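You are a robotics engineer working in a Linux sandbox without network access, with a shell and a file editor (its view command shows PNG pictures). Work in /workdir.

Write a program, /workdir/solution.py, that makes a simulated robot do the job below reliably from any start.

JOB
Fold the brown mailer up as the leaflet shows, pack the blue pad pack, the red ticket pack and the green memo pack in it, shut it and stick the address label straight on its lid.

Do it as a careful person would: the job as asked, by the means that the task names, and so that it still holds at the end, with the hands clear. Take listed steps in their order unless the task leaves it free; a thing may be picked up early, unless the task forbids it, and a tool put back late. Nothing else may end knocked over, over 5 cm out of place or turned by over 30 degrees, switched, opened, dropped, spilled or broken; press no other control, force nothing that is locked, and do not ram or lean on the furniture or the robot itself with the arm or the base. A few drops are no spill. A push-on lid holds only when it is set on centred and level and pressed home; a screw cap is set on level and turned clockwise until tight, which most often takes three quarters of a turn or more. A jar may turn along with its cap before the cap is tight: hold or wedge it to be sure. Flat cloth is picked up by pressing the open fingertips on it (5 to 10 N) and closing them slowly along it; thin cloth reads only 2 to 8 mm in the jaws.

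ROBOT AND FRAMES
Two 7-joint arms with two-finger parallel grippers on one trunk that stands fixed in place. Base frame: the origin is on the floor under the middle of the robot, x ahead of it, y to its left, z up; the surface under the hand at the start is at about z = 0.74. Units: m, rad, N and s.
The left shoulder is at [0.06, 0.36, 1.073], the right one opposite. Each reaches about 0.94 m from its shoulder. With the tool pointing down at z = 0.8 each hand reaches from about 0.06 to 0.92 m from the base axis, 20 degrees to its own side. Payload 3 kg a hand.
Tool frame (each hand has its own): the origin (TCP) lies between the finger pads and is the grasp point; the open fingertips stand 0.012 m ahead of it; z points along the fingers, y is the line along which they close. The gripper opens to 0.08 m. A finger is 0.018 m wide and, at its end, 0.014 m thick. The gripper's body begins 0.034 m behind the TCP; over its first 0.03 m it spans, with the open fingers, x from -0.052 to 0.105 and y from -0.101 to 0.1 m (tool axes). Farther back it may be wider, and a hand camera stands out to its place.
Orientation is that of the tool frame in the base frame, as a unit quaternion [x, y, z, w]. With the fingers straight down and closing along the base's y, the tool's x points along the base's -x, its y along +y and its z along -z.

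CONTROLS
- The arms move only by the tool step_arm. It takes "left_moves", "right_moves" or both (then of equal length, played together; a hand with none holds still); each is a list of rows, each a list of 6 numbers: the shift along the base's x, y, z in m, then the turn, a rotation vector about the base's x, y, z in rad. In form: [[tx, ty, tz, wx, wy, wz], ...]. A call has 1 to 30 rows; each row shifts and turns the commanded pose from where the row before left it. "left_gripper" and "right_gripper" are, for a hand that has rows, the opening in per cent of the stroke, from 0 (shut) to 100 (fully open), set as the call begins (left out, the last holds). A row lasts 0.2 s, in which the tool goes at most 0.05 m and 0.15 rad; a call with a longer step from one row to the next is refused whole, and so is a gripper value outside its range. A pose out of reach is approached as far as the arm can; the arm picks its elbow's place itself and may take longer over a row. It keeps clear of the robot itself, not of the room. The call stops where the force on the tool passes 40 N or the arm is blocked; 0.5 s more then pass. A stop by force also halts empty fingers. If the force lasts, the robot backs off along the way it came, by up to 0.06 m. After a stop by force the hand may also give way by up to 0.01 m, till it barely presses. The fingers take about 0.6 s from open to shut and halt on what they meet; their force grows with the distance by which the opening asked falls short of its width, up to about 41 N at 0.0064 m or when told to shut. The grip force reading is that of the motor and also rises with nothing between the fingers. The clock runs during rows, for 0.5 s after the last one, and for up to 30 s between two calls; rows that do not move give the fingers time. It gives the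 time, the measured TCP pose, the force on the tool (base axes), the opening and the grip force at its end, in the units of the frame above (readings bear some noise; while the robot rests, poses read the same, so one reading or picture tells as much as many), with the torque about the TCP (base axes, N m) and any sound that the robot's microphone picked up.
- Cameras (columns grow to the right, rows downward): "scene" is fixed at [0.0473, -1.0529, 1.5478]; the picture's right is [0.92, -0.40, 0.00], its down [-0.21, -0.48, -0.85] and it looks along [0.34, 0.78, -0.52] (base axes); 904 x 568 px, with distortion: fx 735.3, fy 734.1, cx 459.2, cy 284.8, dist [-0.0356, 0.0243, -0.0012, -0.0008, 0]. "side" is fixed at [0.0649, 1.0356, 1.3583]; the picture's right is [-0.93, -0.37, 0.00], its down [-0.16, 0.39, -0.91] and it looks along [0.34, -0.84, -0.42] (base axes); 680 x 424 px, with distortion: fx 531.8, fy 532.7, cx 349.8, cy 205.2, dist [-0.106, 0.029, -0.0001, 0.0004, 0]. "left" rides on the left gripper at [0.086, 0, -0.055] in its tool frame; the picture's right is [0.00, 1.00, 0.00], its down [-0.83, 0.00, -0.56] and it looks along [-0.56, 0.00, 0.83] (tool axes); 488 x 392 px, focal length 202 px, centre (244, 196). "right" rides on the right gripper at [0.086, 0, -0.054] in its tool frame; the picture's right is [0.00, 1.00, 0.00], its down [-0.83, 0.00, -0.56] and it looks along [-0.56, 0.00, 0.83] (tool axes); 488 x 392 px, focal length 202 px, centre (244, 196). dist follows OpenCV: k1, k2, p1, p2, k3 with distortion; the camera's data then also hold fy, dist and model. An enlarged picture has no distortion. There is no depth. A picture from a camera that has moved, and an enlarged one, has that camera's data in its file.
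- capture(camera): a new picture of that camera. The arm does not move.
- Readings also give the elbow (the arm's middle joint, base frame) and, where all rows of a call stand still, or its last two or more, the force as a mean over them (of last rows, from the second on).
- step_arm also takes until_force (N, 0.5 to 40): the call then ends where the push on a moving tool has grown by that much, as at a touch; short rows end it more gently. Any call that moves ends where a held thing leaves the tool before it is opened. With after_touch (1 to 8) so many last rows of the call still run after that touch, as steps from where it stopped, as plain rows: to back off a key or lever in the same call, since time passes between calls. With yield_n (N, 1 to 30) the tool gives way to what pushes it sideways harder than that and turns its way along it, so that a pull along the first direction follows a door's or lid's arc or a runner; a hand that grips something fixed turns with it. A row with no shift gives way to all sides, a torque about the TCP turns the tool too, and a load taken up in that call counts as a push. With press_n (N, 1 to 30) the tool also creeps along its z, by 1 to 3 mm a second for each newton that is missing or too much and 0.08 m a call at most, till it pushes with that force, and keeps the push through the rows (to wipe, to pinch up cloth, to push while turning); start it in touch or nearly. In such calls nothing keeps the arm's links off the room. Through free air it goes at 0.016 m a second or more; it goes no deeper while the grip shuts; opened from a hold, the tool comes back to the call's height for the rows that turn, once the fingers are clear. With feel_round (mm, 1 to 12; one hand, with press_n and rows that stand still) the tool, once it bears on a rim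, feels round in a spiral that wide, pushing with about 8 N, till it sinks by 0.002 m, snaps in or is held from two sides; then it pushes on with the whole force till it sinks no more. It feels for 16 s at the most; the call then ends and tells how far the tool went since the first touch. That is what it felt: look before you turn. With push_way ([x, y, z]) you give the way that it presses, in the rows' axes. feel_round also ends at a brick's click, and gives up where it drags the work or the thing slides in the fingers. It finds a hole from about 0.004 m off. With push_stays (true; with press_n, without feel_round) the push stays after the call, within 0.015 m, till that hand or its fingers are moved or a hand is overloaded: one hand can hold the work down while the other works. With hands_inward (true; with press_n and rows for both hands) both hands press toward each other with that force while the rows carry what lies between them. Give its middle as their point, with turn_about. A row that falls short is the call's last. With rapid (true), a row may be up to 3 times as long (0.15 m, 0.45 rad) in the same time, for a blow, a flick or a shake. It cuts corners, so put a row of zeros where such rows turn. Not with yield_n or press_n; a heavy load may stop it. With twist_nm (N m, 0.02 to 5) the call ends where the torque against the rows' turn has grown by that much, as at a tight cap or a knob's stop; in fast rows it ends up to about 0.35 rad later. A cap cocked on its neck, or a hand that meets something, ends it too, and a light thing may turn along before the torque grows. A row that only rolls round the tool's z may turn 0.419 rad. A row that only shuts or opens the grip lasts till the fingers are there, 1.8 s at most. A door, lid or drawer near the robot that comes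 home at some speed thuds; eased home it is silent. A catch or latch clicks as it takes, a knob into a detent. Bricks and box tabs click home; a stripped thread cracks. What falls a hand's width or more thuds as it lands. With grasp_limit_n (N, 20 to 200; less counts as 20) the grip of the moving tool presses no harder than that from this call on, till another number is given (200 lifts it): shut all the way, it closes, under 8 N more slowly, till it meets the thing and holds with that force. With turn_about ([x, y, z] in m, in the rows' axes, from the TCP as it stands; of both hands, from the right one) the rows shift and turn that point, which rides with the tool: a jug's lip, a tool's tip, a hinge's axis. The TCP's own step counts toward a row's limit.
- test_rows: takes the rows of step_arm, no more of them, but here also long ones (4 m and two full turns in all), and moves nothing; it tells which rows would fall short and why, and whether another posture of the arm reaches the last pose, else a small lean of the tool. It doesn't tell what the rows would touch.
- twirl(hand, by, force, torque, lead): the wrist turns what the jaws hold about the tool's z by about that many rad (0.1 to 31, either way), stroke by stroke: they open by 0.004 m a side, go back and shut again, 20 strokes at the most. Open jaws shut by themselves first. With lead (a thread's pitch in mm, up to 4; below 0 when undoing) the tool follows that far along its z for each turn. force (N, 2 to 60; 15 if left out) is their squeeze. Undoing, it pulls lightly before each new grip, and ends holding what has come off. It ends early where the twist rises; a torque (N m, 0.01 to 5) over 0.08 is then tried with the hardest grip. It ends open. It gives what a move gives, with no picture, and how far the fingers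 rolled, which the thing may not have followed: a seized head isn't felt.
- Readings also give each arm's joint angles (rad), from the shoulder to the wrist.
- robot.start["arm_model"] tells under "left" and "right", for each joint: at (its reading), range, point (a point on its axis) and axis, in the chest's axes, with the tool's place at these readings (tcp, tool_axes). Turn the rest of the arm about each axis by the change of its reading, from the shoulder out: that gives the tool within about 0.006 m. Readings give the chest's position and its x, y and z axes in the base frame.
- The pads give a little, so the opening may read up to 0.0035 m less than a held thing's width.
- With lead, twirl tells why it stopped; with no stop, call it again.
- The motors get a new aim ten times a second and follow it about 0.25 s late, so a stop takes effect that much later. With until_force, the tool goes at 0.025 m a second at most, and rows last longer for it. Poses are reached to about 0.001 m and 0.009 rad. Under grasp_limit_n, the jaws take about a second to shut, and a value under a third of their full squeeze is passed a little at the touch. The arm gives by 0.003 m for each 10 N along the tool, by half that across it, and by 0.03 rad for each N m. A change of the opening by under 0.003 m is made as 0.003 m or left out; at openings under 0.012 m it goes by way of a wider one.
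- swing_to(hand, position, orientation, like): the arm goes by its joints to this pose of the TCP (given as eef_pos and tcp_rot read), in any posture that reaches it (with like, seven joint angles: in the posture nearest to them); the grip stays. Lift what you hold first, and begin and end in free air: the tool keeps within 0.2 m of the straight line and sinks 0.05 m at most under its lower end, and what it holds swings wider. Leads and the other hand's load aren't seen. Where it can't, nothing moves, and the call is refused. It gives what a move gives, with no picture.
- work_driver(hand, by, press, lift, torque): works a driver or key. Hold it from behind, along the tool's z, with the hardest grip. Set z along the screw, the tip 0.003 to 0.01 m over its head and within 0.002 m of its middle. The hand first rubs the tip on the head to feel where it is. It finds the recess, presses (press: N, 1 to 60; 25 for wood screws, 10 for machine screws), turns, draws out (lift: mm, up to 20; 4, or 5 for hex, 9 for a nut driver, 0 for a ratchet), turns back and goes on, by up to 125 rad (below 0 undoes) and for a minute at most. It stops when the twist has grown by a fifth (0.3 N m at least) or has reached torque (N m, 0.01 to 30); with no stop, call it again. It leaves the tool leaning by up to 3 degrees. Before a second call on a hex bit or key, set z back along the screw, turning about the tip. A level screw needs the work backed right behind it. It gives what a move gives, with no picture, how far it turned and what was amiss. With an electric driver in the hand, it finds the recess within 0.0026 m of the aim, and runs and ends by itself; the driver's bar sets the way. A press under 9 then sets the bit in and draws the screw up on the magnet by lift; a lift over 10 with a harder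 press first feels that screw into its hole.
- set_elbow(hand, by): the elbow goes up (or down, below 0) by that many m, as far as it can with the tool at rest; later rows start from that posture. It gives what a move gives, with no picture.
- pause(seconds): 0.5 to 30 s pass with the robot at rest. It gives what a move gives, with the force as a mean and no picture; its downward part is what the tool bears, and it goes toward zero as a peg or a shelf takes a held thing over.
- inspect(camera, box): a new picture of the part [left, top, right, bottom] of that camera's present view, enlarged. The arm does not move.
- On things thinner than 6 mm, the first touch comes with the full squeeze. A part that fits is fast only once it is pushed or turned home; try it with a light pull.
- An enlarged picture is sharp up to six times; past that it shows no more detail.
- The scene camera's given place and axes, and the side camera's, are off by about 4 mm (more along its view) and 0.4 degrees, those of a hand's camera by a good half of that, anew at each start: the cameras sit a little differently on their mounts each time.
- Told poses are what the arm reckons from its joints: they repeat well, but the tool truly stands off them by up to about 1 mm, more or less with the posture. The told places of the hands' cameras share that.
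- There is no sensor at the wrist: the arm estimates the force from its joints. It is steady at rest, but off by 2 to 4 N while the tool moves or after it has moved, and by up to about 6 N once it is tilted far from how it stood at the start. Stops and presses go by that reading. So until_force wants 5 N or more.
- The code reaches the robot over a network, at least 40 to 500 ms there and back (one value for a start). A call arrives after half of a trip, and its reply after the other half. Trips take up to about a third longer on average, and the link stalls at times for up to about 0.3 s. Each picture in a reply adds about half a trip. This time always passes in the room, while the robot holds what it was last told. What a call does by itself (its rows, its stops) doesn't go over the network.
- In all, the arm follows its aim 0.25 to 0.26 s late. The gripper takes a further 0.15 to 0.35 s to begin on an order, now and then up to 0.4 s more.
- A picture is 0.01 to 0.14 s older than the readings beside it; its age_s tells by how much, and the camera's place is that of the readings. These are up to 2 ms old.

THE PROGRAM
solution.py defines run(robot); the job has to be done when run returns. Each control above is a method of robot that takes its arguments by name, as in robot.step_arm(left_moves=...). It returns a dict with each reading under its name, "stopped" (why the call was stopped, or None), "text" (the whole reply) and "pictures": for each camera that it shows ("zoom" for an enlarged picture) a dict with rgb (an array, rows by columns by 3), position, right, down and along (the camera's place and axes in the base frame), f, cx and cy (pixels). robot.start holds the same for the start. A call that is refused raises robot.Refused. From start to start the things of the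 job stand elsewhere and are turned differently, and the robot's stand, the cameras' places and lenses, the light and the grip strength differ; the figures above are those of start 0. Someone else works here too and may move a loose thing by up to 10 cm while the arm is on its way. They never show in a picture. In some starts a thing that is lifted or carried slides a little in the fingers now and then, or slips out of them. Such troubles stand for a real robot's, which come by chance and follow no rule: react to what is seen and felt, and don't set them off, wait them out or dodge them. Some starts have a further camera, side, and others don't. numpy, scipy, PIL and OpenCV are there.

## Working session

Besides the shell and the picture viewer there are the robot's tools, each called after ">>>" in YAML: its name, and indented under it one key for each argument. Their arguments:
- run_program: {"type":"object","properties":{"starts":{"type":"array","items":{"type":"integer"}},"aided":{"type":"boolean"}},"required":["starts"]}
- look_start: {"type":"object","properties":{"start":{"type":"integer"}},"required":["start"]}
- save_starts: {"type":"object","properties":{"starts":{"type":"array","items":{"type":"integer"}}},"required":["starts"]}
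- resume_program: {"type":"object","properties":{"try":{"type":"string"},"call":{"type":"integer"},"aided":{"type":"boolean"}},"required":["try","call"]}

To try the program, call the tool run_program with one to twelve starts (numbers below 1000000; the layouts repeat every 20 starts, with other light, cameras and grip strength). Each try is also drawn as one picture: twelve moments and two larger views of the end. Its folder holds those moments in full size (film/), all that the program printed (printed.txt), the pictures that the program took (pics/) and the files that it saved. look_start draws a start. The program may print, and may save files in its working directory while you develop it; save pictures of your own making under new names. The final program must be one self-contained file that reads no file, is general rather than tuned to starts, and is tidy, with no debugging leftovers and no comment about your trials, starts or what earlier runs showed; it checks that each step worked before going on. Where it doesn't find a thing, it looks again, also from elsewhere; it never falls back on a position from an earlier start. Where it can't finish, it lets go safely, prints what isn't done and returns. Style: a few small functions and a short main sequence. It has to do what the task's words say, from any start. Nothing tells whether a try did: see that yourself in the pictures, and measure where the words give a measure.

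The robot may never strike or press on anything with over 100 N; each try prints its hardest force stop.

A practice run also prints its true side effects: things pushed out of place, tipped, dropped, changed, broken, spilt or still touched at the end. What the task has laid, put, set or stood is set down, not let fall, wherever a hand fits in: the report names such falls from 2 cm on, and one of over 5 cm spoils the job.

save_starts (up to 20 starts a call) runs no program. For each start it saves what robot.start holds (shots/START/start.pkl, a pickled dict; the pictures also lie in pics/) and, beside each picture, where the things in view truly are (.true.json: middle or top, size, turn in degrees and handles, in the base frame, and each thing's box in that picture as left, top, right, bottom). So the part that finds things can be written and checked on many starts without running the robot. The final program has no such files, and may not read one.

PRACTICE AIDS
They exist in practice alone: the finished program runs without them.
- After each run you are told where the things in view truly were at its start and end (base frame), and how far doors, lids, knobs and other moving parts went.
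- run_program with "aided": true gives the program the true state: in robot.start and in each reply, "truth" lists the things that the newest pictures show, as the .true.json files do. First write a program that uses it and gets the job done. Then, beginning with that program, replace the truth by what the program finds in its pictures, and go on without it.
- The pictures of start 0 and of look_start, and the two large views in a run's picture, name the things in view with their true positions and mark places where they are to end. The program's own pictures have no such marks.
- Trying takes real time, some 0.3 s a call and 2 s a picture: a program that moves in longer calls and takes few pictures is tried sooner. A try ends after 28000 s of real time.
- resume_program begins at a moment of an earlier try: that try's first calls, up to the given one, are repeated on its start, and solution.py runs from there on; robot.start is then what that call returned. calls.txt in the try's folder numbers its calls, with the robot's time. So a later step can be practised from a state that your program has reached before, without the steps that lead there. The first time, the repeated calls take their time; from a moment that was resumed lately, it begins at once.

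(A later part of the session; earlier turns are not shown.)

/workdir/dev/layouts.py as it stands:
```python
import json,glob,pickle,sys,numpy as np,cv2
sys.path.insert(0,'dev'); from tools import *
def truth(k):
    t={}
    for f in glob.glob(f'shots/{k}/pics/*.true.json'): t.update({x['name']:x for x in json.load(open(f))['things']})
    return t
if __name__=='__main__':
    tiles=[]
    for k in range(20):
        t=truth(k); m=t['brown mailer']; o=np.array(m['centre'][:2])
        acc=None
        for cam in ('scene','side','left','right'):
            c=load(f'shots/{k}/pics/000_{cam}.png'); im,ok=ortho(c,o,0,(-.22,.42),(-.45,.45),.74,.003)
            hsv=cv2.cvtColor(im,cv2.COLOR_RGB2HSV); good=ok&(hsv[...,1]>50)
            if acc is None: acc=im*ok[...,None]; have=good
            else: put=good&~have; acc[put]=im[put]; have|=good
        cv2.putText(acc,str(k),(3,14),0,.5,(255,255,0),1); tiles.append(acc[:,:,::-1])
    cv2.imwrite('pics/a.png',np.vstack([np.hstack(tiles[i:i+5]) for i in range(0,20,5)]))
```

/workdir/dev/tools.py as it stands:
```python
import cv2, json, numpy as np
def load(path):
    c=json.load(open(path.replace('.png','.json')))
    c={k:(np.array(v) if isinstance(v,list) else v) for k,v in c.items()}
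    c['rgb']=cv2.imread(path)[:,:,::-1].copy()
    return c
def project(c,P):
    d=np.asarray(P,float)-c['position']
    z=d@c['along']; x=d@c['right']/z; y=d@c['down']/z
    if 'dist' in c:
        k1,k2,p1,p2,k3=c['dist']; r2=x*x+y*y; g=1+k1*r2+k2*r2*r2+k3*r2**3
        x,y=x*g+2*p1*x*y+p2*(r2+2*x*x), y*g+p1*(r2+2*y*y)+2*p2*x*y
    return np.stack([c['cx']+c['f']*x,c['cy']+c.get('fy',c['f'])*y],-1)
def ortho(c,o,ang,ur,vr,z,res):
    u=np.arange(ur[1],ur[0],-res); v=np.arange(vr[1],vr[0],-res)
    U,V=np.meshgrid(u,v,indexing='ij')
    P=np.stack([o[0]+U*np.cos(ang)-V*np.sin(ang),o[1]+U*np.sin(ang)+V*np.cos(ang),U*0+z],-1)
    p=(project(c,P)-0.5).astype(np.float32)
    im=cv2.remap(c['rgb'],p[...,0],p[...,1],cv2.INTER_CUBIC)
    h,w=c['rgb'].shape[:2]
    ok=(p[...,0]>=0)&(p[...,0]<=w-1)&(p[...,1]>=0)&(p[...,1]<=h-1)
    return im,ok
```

```bash
cd /workdir; ls; wc -l src/*.py dev/dry2.py dev/dryall.py; cat src/a.py
```

```text
dev
job.py
mk.sh
pics
runs
shots
simf.sh
solution.py
src
start0
  402 src/a.py
  227 src/b.py
  565 src/c.py
  237 src/d.py
   54 dev/dry2.py
   41 dev/dryall.py
 1526 total
"""Fold a mailer up, pack it, shut it and label it.

Lengths are in mm and angles in degrees, and heights count from the table top.
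Poses are 4x4 matrices. Each thing has its own axes U, V and H (up); the
mailer's U points from its front wall to its lid, and its V to the left.
"""
from copy import copy

import cv2
import numpy as np
from scipy.spatial.transform import Rotation

U, V, H = np.eye(3)
TABLE = 740 * H


class Trouble(Exception):
    """A step did not go as it should."""


# ---------------------------------------------------------------- geometry

def unit(vector):
    return vector / np.linalg.norm(vector)


def arc(first, second, angle):
    """The direction that lies at `angle` from `first` toward `second`."""
    return first * np.cos(np.radians(angle)) + second * np.sin(np.radians(angle))


def rigid(origin=(0, 0, 0), turn=(0, 0, 0)):
    pose = np.eye(4)
    pose[:3, :3] = cv2.Rodrigues(np.radians(turn, dtype=float))[0]
    pose[:3, 3] = origin
    return pose


def about(point, turn):
    """The rotation by the vector `turn` about `point`."""
    return rigid(point, turn) @ rigid(np.negative(point))


def placed(pose, points):
    return points @ pose[:3, :3].T + pose[:3, 3]


def turned(vector, turn):
    return placed(rigid(turn=turn), vector)


def lean(toward, angle):
    """The direction of fingers that point down while the hand leans `toward` by `angle`."""
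    return -arc(H, toward, angle)


def tool(point, z, x, at=(0, 0, 12)):
    """The tool pose with axes z and x that has the tool's point `at` on `point`."""
    x = unit(x - z * (x @ z))
    pose = rigid(point)
    pose[:3, :3] = np.c_[x, np.cross(z, x), z]
    return pose @ rigid(np.negative(at))


def twist(start, end):
    """The shift and the turn that lead from one pose to another."""
    turn = Rotation.from_matrix(end[:3, :3] @ start[:3, :3].T).as_rotvec(degrees=True)
    return end[:3, 3] - start[:3, 3], turn


def moved(pose, shift=(0, 0, 0), turn=(0, 0, 0)):
    return rigid(shift) @ about(pose[:3, 3], turn) @ pose


def steps_between(start, end, step, turn_step):
    shift, turn = twist(start, end)
    count = int(max(np.linalg.norm(shift) / step, np.linalg.norm(turn) / turn_step)) + 1
    return count, shift / count, turn / count


def traced(path):
    """Closely spaced poses along a path."""
    poses = []
    for start, end in zip(path, path[1:]):
        count, shift, turn = steps_between(start, end, 15, 3)
        poses += [moved(start, k * shift, k * turn) for k in range(1, count + 1)]
    return poses


def oblong(u0, u1, v0, v1):
    return [(u0, v0), (u1, v0), (u1, v1), (u0, v1)]


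def prism(outline, bottom, top):
    return np.array([(u, v, h) for h in (bottom, top) for u, v in outline], float)


# ------------------------------------------------------------------ things

CARD = 3.0
MID = CARD / 2
BASE_U, BASE_V = 51.6, 83.2
WALL, WALL_TOP, LID = 71.0, 6.7, 99.9
EAR_V, WING_V = 80.0, 72.0
RIM = 74.0
PACK_HEIGHT, PACK_GRIP = 16.0, 8.0
LABEL_HEIGHT = 75.5
FRONT_CREASE = -BASE_U * U + MID * H
BACK_CREASE = BASE_U * U + MID * H
FEEDER = prism(oblong(-30, 113, -59, 59), -LABEL_HEIGHT, 0)


def mailer_panels():
    """name: (parent, point on the crease, axis of the crease, corners) of the flat blank."""
    tuck_half = [(222.4, 67.5), (266.5, 67.5), (276.5, 64.8), (283.8, 57.5), (286.5, 47.5)]
    ear = [(55.2, 80), (55.2, 127), (104.3, 127), (119, 101), (119.6, 80)]
    wing = [(125, 72), (127, 88), (134, 105), (149, 123), (169, 133.5), (194, 133.5), (215, 72)]
    panels = {
        'base': (None, U, U, oblong(-BASE_U, BASE_U, -BASE_V, BASE_V)),
        'front': ('base', -BASE_U * U, V, oblong(-122.4, -BASE_U, -80, 80)),
        'back': ('base', BASE_U * U, -V, oblong(BASE_U, 122.5, -80, 80)),
        'lid': ('back', 122.5 * U, -V, oblong(122.5, 222.4, -72, 72)),
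        'tuck': ('lid', 222.4 * U, -V, tuck_half + [(u, -v) for u, v in tuck_half]),
    }
    for side, sign in (('left', 1), ('right', -1)):
        for name, parent, crease, outline in (
                ('front ear', 'front', EAR_V, [(-u, v) for u, v in ear]),
                ('back ear', 'back', EAR_V, ear),
                ('wing', 'lid', WING_V, wing),
                ('outer', 'base', BASE_V, oblong(-53, 53, BASE_V, 154.3)),
                ('top', f'{side} outer', 154.3, oblong(-49, 49, 154.3, 161)),
                ('inner', f'{side} top', 161, [(-49, 161), (49, 161), (45, 230), (-45, 230)])):
            panels[f'{side} {name}'] = (parent, sign * crease * V, sign * U,
                                        [(u, sign * v) for u, v in outline])
    return {name: (parent, crease + MID * H, axis, prism(outline, 0, CARD))
            for name, (parent, crease, axis, outline) in panels.items()}


class Thing:
    """A thing of one colour, made of convex panels that may hinge on each other.

    `state` holds its place, its pitch about the back crease and each panel's fold;
    `slack` tells how far these may drift between two looks.
    """

    def __init__(self, name, colour, panels):
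        self.name, self.colour, self.panels = name, colour, panels
        self.state = dict.fromkeys(['x', 'y', 'z', 'yaw', 'pitch', *panels], 0.0)
        self.slack = {'x': 10, 'y': 10, 'yaw': 5}
        self.fresh = []

    @property
    def frame(self):
        state = self.state
        return (rigid((state['x'], state['y'], state['z']), state['yaw'] * H)
                @ about(BASE_U * U, state['pitch'] * V))

    @property
    def place(self):
        return np.array([self.state[key] for key in ('x', 'y', 'yaw')])

    def expect(self, fold, angle):
        """Note a fold that is being made, for the next look to measure."""
        self.state[fold], self.slack[fold] = angle, 3
        self.fresh = [*self.fresh, fold]

    def fix(self, fold, angle):
        self.state[fold] = angle
        self.slack.pop(fold, None)

    def tool(self, *where):
        return self.frame @ tool(*where)

    def solids(self, frame):
        poses, solids = {None: frame}, []
        for name, (parent, crease, axis, corners) in self.panels.items():
            fold = self.state[name]
            poses[name] = poses[parent] @ about(crease, fold * axis) if fold else poses[parent]
            solids.append(placed(poses[name], corners))
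        return solids


class Slab(Thing):
    def __init__(self, name, colour, length, width, height):
        corners = prism(oblong(-length / 2, length / 2, -width / 2, width / 2), 0, height)
        super().__init__(name, colour, {'slab': (None, U, U, corners)})
        self.width = width


# ------------------------------------------------------------------ vision

ZOOM = 2


def log_colours(rgb):
    image = cv2.resize(rgb, None, fx=ZOOM, fy=ZOOM, interpolation=cv2.INTER_CUBIC)
    return np.log(cv2.GaussianBlur(image.astype(np.float32), (0, 0), 1.2) + 4)


def table_colour(rgb):
    logs = log_colours(rgb)
    red, blue = logs[..., 0] - logs[..., 1], logs[..., 2] - logs[..., 1]
    return np.median(logs[(red < -0.08) & (blue < 0) & (blue > -0.4)], axis=0)


def grown(mask, size):
    return cv2.dilate(mask.astype(np.uint8), np.ones((size, size), np.uint8)) > 0


def shrunk(mask, size):
    return ~grown(~mask, size)


class View:
    """A picture, sorted into colours by how they differ from the table's.

    `mount` is the camera's error on its mount: three shifts and three turns.
    """

    def __init__(self, picture, table, mount):
        self.eye = 1000 * np.array(picture['position']) - TABLE
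        self.axes = np.array([picture[axis] for axis in ('right', 'down', 'along')])
        self.focus = ZOOM * picture['f']
        self.centre = ZOOM * np.array([picture['cx'], picture['cy']]) - 0.5
        self.mount = mount
        logs = log_colours(picture['rgb']) - table
        light = logs[..., 1]
        red, blue = logs[..., 0] - light, logs[..., 2] - light
        grey = np.hypot(red - 0.22, blue - 0.18) < 0.15
        self.masks = {
            'table': grown(shrunk((np.hypot(red, blue) < 0.2) & (blue < 0.12), 5), 5),
            'brown': np.hypot(red - 0.43, blue + 0.14) < 0.12,
            'blue': blue > 0.33,
            'red': (red > 0.65) & (blue > -0.1),
            'green': (blue < -0.25) & (red < 0.1),
            'white': shrunk(grown(grey & (light > 0.25), 9), 9),
            'dark': grey & (light < 0.1),
        }

    def project(self, points):
        seen = (points - self.eye) @ self.axes.T - self.mount[:3]
        seen = seen @ rigid(turn=self.mount[3:])[:3, :3]
        return self.centre + self.focus * seen[..., :2] / np.maximum(seen[..., 2:], 5)

    def shows(self, colour, points):
        mask = np.pad(self.masks[colour], 1)
        pixels = np.clip(self.project(points) + 1.5, 0, np.array(mask.shape[::-1]) - 1).astype(int)
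        return mask[pixels[..., 1], pixels[..., 0]]

    def outline(self, colour):
        """Pixels where the colour borders on its background, which hides nothing."""
        inside = self.masks[colour]
        outside = ~inside if colour == 'white' else self.masks['table']
        near = grown(inside, 7 if colour in ('brown', 'white') else 25)
        pixels = np.argwhere(~outside & grown(outside, 3) & near)[:, ::-1]
        return pixels[::len(pixels) // 700 + 1].astype(float)

    def beyond(self, pixels, solids):
        """How far each pixel lies outside the solids' silhouette."""
        distances = []
        for solid in solids:
            corners = self.project(solid)
            corners = corners[cv2.convexHull(corners.astype(np.float32), returnPoints=False)[:, 0]]
            normals = (np.roll(corners, -1, axis=0) - corners) @ [[0, -1], [1, 0]]
            normals /= np.linalg.norm(normals, axis=1, keepdims=True) + 1e-9
            distances.append((normals @ pixels.T - (normals * corners).sum(1)[:, None]).max(0))
        return np.min(distances, axis=0)


def probes(solids):
    """Points spread through the solids."""
    points = np.concatenate([solid.mean(0) + share * (solid - solid.mean(0))
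                             for solid in solids for share in (0.85, 0.5)])
    return points[::2 * (len(points) // 120) + 1]


def search(thing, views, places):
    """Put the thing at the one of the places that best matches the views."""
    marks = [(thing.colour, probes(thing.solids(np.eye(4))))]
    if thing.colour == 'white':
        marks.append(('dark', prism(oblong(45, 100, -45, 45), -15, 0)))
    yaws = np.arange(-90, 90, 7.5)
    scores = np.zeros((len(yaws), len(places)))
    for score, yaw in zip(scores, yaws):
        for colour, points in marks:
            points = places[:, None] + turned(points, yaw * H) + thing.state['z'] * H
            for view in views:
                score += view.shows(colour, points).mean(1) - view.shows('table', points).mean(1)
    turn, place = np.unravel_index(scores.argmax(), scores.shape)
    thing.state.update(x=places[place, 0], y=places[place, 1], yaw=yaws[turn])


def settle(misfit, knobs):
    """Robust least squares over knobs (container, key, expected spread)."""
    start = np.array([values[key] for values, key, _ in knobs], float)
    spreads = np.array([spread for _, _, spread in knobs])

    def misfit_at(change):
        for (values, key, _), value in zip(knobs, start + change * spreads):
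            values[key] = value
        return misfit()

    change, nudges = np.zeros(len(knobs)), np.eye(len(knobs))
    for scale in (16, 16, 8, 8, 4, 4, 3, 2, 2, 2):
        errors = misfit_at(change)
        slopes = np.array([misfit_at(change + 1e-3 * nudge) - errors for nudge in nudges]) / 1e-3
        weighted = slopes * (scale / (scale ** 2 + errors ** 2)) ** 2
        change -= np.linalg.solve(weighted @ slopes.T + nudges, weighted @ errors + change)
    return misfit_at(change)


def fit(thing, views, mounts=()):
    """Fit the thing's silhouette to the views; returns the share of its outline that agrees.

    Fresh folds may lie anywhere; where the views can't tell, they stay as expected.
    """
    outlines = [view.outline(thing.colour) for view in views]
    blur = [0.0]

    def misfit():
        solids = thing.solids(thing.frame)
        return np.concatenate([view.beyond(pixels, solids) - blur[0]
                               for view, pixels in zip(views, outlines)])

    def cost(fold, angle, expected):
        thing.state[fold] = angle
        return np.minimum(np.abs(misfit()) / 10, 1).sum() + abs(angle - expected) / 8

    for fold in thing.fresh:
        expected = thing.state[fold]
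        thing.state[fold] = min(expected + np.arange(-100, 101, 10),
                                key=lambda angle: cost(fold, angle, expected))
    spreads = {**thing.slack, **dict.fromkeys(thing.fresh, 12)}
    knobs = [(thing.state, key, spread) for key, spread in spreads.items()] + [(blur, 0, 0.3)]
    knobs += [(mount, i, 2.5 if i < 3 else 0.3) for mount in mounts for i in range(6)]
    errors = np.abs(settle(misfit, knobs))
    return (errors < 3).sum() / max((errors < 25).sum(), 60)


def showing(thing, views):
    """How much of the thing shows its colour in the best view, less what shows bare table."""
    points = probes(thing.solids(thing.frame))
    return (max(view.shows(thing.colour, points).mean() for view in views)
            - max(view.shows('table', points).mean() for view in views))


# ------------------------------------------------------- room on the table

CELL = 5
GRID = np.moveaxis(np.mgrid[100:1100:CELL, -700:700:CELL, :1][..., 0], 0, -1)
TALL = 140


def cells(points):
    index = np.rint((points[..., :2] - GRID[0, 0, :2]) / CELL).astype(int)
    return np.clip(index[..., 0], 0, GRID.shape[0] - 1), np.clip(index[..., 1], 0, GRID.shape[1] - 1)


def footprint(solids):
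    mask = np.zeros(GRID.shape[:2], np.uint8)
    for solid in solids:
        cv2.fillConvexPoly(mask, cv2.convexHull(np.column_stack(cells(solid)[::-1]).astype(np.int32)), 1)
    return mask > 0


def distances_to(mask):
    """Each cell's distance from the mask, below zero within it."""
    outside, inside = (cv2.distanceTransform(part.astype(np.uint8), cv2.DIST_L2, 5) for part in (~mask, mask))
    return CELL * np.clip(outside - inside, -100, 100)


def bare_table(views):
    seen = np.any([view.shows('table', GRID) for view in views], axis=0)
    count, parts = cv2.connectedComponents(grown(shrunk(seen, 3), 3).astype(np.uint8))
    sizes = np.bincount(parts.ravel(), minlength=2)
    return (parts > 0) & (sizes[parts] > 300)


def thinned(balls):
    """One ball (x, y, z, radius) for each small cube of space."""
    return balls[np.unique(np.rint(balls / 12), axis=0, return_index=True)[1]]


def filled(solids):
    """Balls of no size all through the solids."""
    points = np.concatenate([(solid + share * (solid[:, None] - solid)).reshape(-1, 3)
                             for solid in solids for share in (0, 0.2, 0.4)])
    return thinned(np.c_[points, np.zeros(len(points))])


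def spread_over(places, points):
    """The mailer's points for each of the places (x, y, yaw)."""
    spots = (places[:, :1] + 1j * places[:, 1:2]
             + (points[:, 0] + 1j * points[:, 1]) * np.exp(1j * np.radians(places[:, 2:])))
    return np.stack(np.broadcast_arrays(spots.real, spots.imag, points[:, 2]), -1)


def lack(distances, balls, top, places, wanted):
    """For each place, how much the balls that reach below `top` lack of the wanted distance."""
    balls = thinned(balls[balls[:, 2] - balls[:, 3] < top] * (1, 1, 0, 1))
    found = distances[cells(spread_over(places, balls))] - balls[:, 3]
    return wanted - found.min(1, initial=wanted)
```

```bash
cd /workdir; cat src/b.py
```

```text
# -------------------------------------------------------------------- arms

HAND_BALLS = np.array([(0, 0, -250, 46), (0, 0, -185, 47), (0, 0, -135, 42), (92, 0, -64, 20), (-32, 0, -63, 24)]
                      + [(0, y, z, 22) for y in (-84, -30, 30, 84) for z in (-85, -57)]
                      + [(0, y, 0, 13) for y in (-40, 0, 40)], float)
LINK_RADII = np.array([56, 45, 58, 70, 50])
RADII = np.r_[LINK_RADII, HAND_BALLS[:, 3]]


class Arm:
    """An arm's kinematics, worked out for many postures at once."""

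    def __init__(self, model, chest, sign):
        self.sign = sign
        self.zero, self.limits = np.array(model['at']), np.array(model['range'])
        self.points = 1000 * (np.array(model['point']) + chest) - TABLE
        self.tcp = 1000 * (np.array(model['tcp']) + chest) - TABLE
        self.axes = np.array([unit(np.array(axis)) for axis in model['axis']])
        self.tool_axes = np.array(model['tool_axes']).T
        self.cross = np.array([np.cross(np.eye(3), axis) for axis in self.axes])

    def forward(self, joints):
        angles = (joints - self.zero)[..., None, None]
        turns = np.eye(3) + np.sin(angles) * self.cross + (1 - np.cos(angles)) * (self.cross @ self.cross)
        turn, shift = np.tile(np.eye(3), (len(joints), 1, 1)), 0
        points, axes = np.empty((2, len(joints), 7, 3))
        for i in range(7):
            points[:, i], axes[:, i] = turn @ self.points[i] + shift, turn @ self.axes[i]
            turn = turn @ turns[:, i]
            shift = points[:, i] - turn @ self.points[i]
        return turn @ self.tcp + shift, turn @ self.tool_axes, points, axes

    def toward(self, joints, pose, shoulders=None):
        """A least-motion step toward the pose, as the arm takes it; also gives the Jacobians."""
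        tcp, turn, points, axes = self.forward(joints)
        error = np.c_[pose[..., :3, 3] - tcp,
                      200 * Rotation.from_matrix(pose[..., :3, :3] @ turn.swapaxes(1, 2)).as_rotvec()]
        columns = np.concatenate([np.cross(axes, tcp[:, None] - points), 200 * axes], 2)
        jacobian = columns.swapaxes(1, 2)
        inverse = columns @ np.linalg.inv(jacobian @ columns + 10 * np.eye(6))
        change = (inverse @ error[..., None])[..., 0]
        if shoulders is not None:
            change += (np.eye(7) - inverse @ jacobian)[..., 0] * (shoulders - joints[:, 0])[:, None]
        return joints + change * np.minimum(1, 0.3 / (np.abs(change).max(1, keepdims=True) + 1e-9)), jacobian

    def postures(self, joints, pose):
        """Postures that reach the pose, from one end of the shoulder's swing to the other."""
        x, y = (pose[:3, 3] - self.points[0])[:2]
        shoulders = self.axes[0, 2] * np.arctan2(y, x) + np.arange(-1.25, 1.26, 0.125)
        joints = np.tile(joints, (len(shoulders), 1))
        for k in range(63):
            joints = self.toward(joints, pose, shoulders if k < 60 else None)[0]
        return joints

    def balls(self, joints):
        """The middles of the balls that fill the forearm and the hand."""
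        tcp, turn, points, axes = self.forward(joints)
        wrist, elbow, bulge = points[:, 4], points[:, 3], -self.sign * axes[:, 5]
        links = [wrist + 75 * bulge, 0.7 * wrist + 0.3 * elbow + 60 * bulge,
                 0.44 * wrist + 0.56 * elbow, elbow, wrist]
        return np.concatenate([np.stack(links, 1), tcp[:, None] + HAND_BALLS[:, :3] @ turn.swapaxes(1, 2)], 1)

    def stretch(self, poses, places):
        """For each of the mailer's places, how far the poses take the wrist beyond easy reach."""
        wrists = spread_over(places, thinned(poses[:, :3, 3] - 207 * poses[:, :3, 2]))
        return np.maximum(np.linalg.norm(wrists - self.points[0], axis=2).max(1) - 735, 0)

    def margins(self, joints, poses, room):
        """Each posture's least margins along the poses: to joint limits, to singularity, and of room."""
        least = np.full((3, len(joints)), 2.0)
        for pose in poses:
            joints, jacobian = self.toward(joints, pose)
            to_limits = np.minimum(joints - self.limits[:, 0], self.limits[:, 1] - joints).min(1)
            agility = np.linalg.svd(jacobian, compute_uv=False)[:, -1]
            least = np.minimum(least, [to_limits / 0.3, agility / 60, room(self.balls(joints))])
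        return least


def upright(pose, share=1.0):
    """The pose turned by a share of the way to pointing straight down."""
    axis = np.cross(pose[:3, 2], -H)
    angle = np.degrees(np.arccos(np.clip(-pose[2, 2], -1, 1)))
    return moved(pose, turn=np.clip(share, 0, 1) * angle * axis / (np.linalg.norm(axis) + 1e-9))


class Hand:
    """One hand. `aim` is its commanded pose; during a rehearsal its moves only go into `path`."""

    def __init__(self, bench, name, sign):
        self.bench, self.name, self.sign, self.out = bench, name, sign, sign * V
        start = bench.robot.start
        self.arm = Arm(start['arm_model'][name], np.array(start['chest position']), sign)
        self.mount, self.table_colour = np.zeros(6), None
        self.path, self.parked = None, False
        self.aim = self.measured()

    @property
    def other(self):
        return self.bench.right if self is self.bench.left else self.bench.left

    def reading(self, what):
        return np.array(self.bench.readings[f'{self.name}_{what}'])

    def measured(self):
        turn = Rotation.from_quat(self.reading('tcp_rot')).as_rotvec(degrees=True)
        return rigid(1000 * self.reading('eef_pos') - TABLE, turn)

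    def holds(self, least, most):
        return self.path is not None or least < 1000 * self.reading('gripper_width') < most

    def view(self):
        picture = self.bench.robot.capture(camera=self.name)['pictures'][self.name]
        if self.table_colour is None:
            self.table_colour = table_colour(picture['rgb'])
        return View(picture, self.table_colour, self.mount)

    def rows(self, poses, step, turn_step):
        """Rows that lead through the poses, each with the index of the pose it heads for."""
        rows = []
        for i, (start, end) in enumerate(zip([self.aim, *poses], poses)):
            count, shift, turn = steps_between(start, end, step, turn_step)
            rows += [(i, [*shift / 1000, *np.radians(turn)])] * count
        return rows

    def go(self, *poses, grip=None, step=30, turn=7, wait=1, **options):
        """Move through the poses, `step` and `turn` to a row; True if it ended at a touch."""
        poses, self.parked = poses or (self.aim,), False
        if self.path is not None:
            self.path += poses
            self.aim = poses[-1]
            return True
        rows = self.rows(poses, step, turn) + [(len(poses) - 1, [0] * 6)] * wait
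        opening = {} if grip is None else {f'{self.name}_gripper': min(grip / 0.8, 100)}
        for first in range(0, len(rows), 30):
            batch = rows[first:first + 30]
            reply = self.bench.call('step_arm', **{f'{self.name}_moves': [row for _, row in batch]},
                                    **(opening if first == 0 else {}), **options)
            if reply['stopped'] or 'out of reach' in reply['text']:
                self.aim, why = self.measured(), reply['stopped'] or 'out of reach'
                if 'as much as was asked' in why:
                    return True
                if 'left the tool' not in why:
                    raise Trouble(f'{self.name} hand: {why}')
                nearest = min(range(batch[0][0], batch[-1][0] + 1),
                              key=lambda i: np.linalg.norm(poses[i][:3, 3] - self.aim[:3, 3]))
                return self.go(*poses[nearest:], step=step, turn=turn, wait=wait, **options)
        self.aim = poses[-1]
        return False

    def reckon(self):
        """Take the measured pose for the commanded one; only right in free air."""
        if self.path is None:
            self.aim = self.measured()

    def grip(self, opening, **options):
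        self.go(grip=opening, wait=5, **options)

    def rise(self, height, step=10):
        self.go(rigid(height * H) @ self.aim, step=step)
        self.reckon()

    def touch(self, pose, above=7, force=6):
        """Come down on something that is expected at the pose."""
        self.go(rigid(above * H) @ pose, step=10)
        if not self.go(rigid(-9 * H) @ pose, step=2, wait=0, until_force=force):
            raise Trouble(f'{self.name} hand: nothing under the fingers')

    def press(self, force):
        self.go(wait=8, press_n=force, push_way=[0, 0, -1], push_stays=True)

    def heading(self, pose):
        """How far the tool's x is turned outward from the robot, on the side the wrist can turn."""
        x = upright(pose)[:3, 0]
        return (np.degrees(np.arctan2(x @ self.out, -x[0])) + 125) % 360 - 125

    def travel(self, pose, grip=None, height=200):
        """Go up, over and down to the pose."""
        height = max(height, pose[2, 3])
        start, end = (upright(moved(p, max(height - p[2, 3], 0) * H), (height - p[2, 3]) / 200)
                      for p in (self.aim, pose))
        way = [start, end, pose]
        if abs(self.heading(start) - self.heading(end)) > 120:
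            heading = (self.heading(start) + self.heading(end)) / 2
            way.insert(1, tool((start + end)[:3, 3] / 2, -H, arc(-U, self.out, heading), (0, 0, 0)))
        self.go(*way, grip=grip, step=45, turn=8)
        self.reckon()

    def park(self):
        """Stand off beside the mailer, with the camera on it."""
        place = self.bench.mailer.state
        point = (np.clip(place['x'] + 15, 430, 560), place['y'] + 290 * self.sign, 260)
        self.travel(tool(point, lean(self.out, 12), self.out), grip=80)
        self.parked = True

    def look_down(self):
        place = self.bench.mailer.state
        self.travel(tool((place['x'] - 50, place['y'] + 190 * self.sign, 270), lean(U, 24), -U), height=290)

    def take_posture(self, path, holding=False):
        """Swing, in place, to the posture that has most margin along the path.

        A hand that is to hold keeps its arm outward; one that is to work keeps clear of the other arm.
        """
        other = self.other.arm.balls(self.other.reading('joint angles')[None])[0]
        links = len(LINK_RADII)

        def room(balls):
            if holding:
                outward = self.sign * (balls[:, :links, 1] - path[-1][1, 3]) + 60
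                return (outward - LINK_RADII).min(1) / 120
            gaps = np.linalg.norm(balls[:, :, None] - other, axis=3) - RADII[:, None] - RADII
            return (np.minimum(gaps[:, :links].min((1, 2)), gaps[:, :, :links].min((1, 2))) - 10) / 60

        present = self.reading('joint angles')
        postures = np.r_[self.arm.postures(present, self.aim), [present]]
        margins = self.arm.margins(postures, traced(path), room)
        scores = np.minimum(margins.min(0), 1) + 0.05 * margins.mean(0)
        sure = np.min([scores[:-3], scores[1:-2], scores[2:-1]], axis=0)
        nearest, enough = np.abs(postures[1:-2] - present).max(1).argmin(), min(sure.max(), 1)
        if scores[-1] < enough - 0.05 or sure[nearest] < enough - 0.15:
            self.bench.call('swing_to', hand=self.name, like=list(postures[sure.argmax() + 1]),
                            position=list((self.aim[:3, 3] + TABLE) / 1000),
                            orientation=list(Rotation.from_matrix(self.aim[:3, :3]).as_quat()))
            self.reckon()
        return margins[:, sure.argmax() + 1]
```

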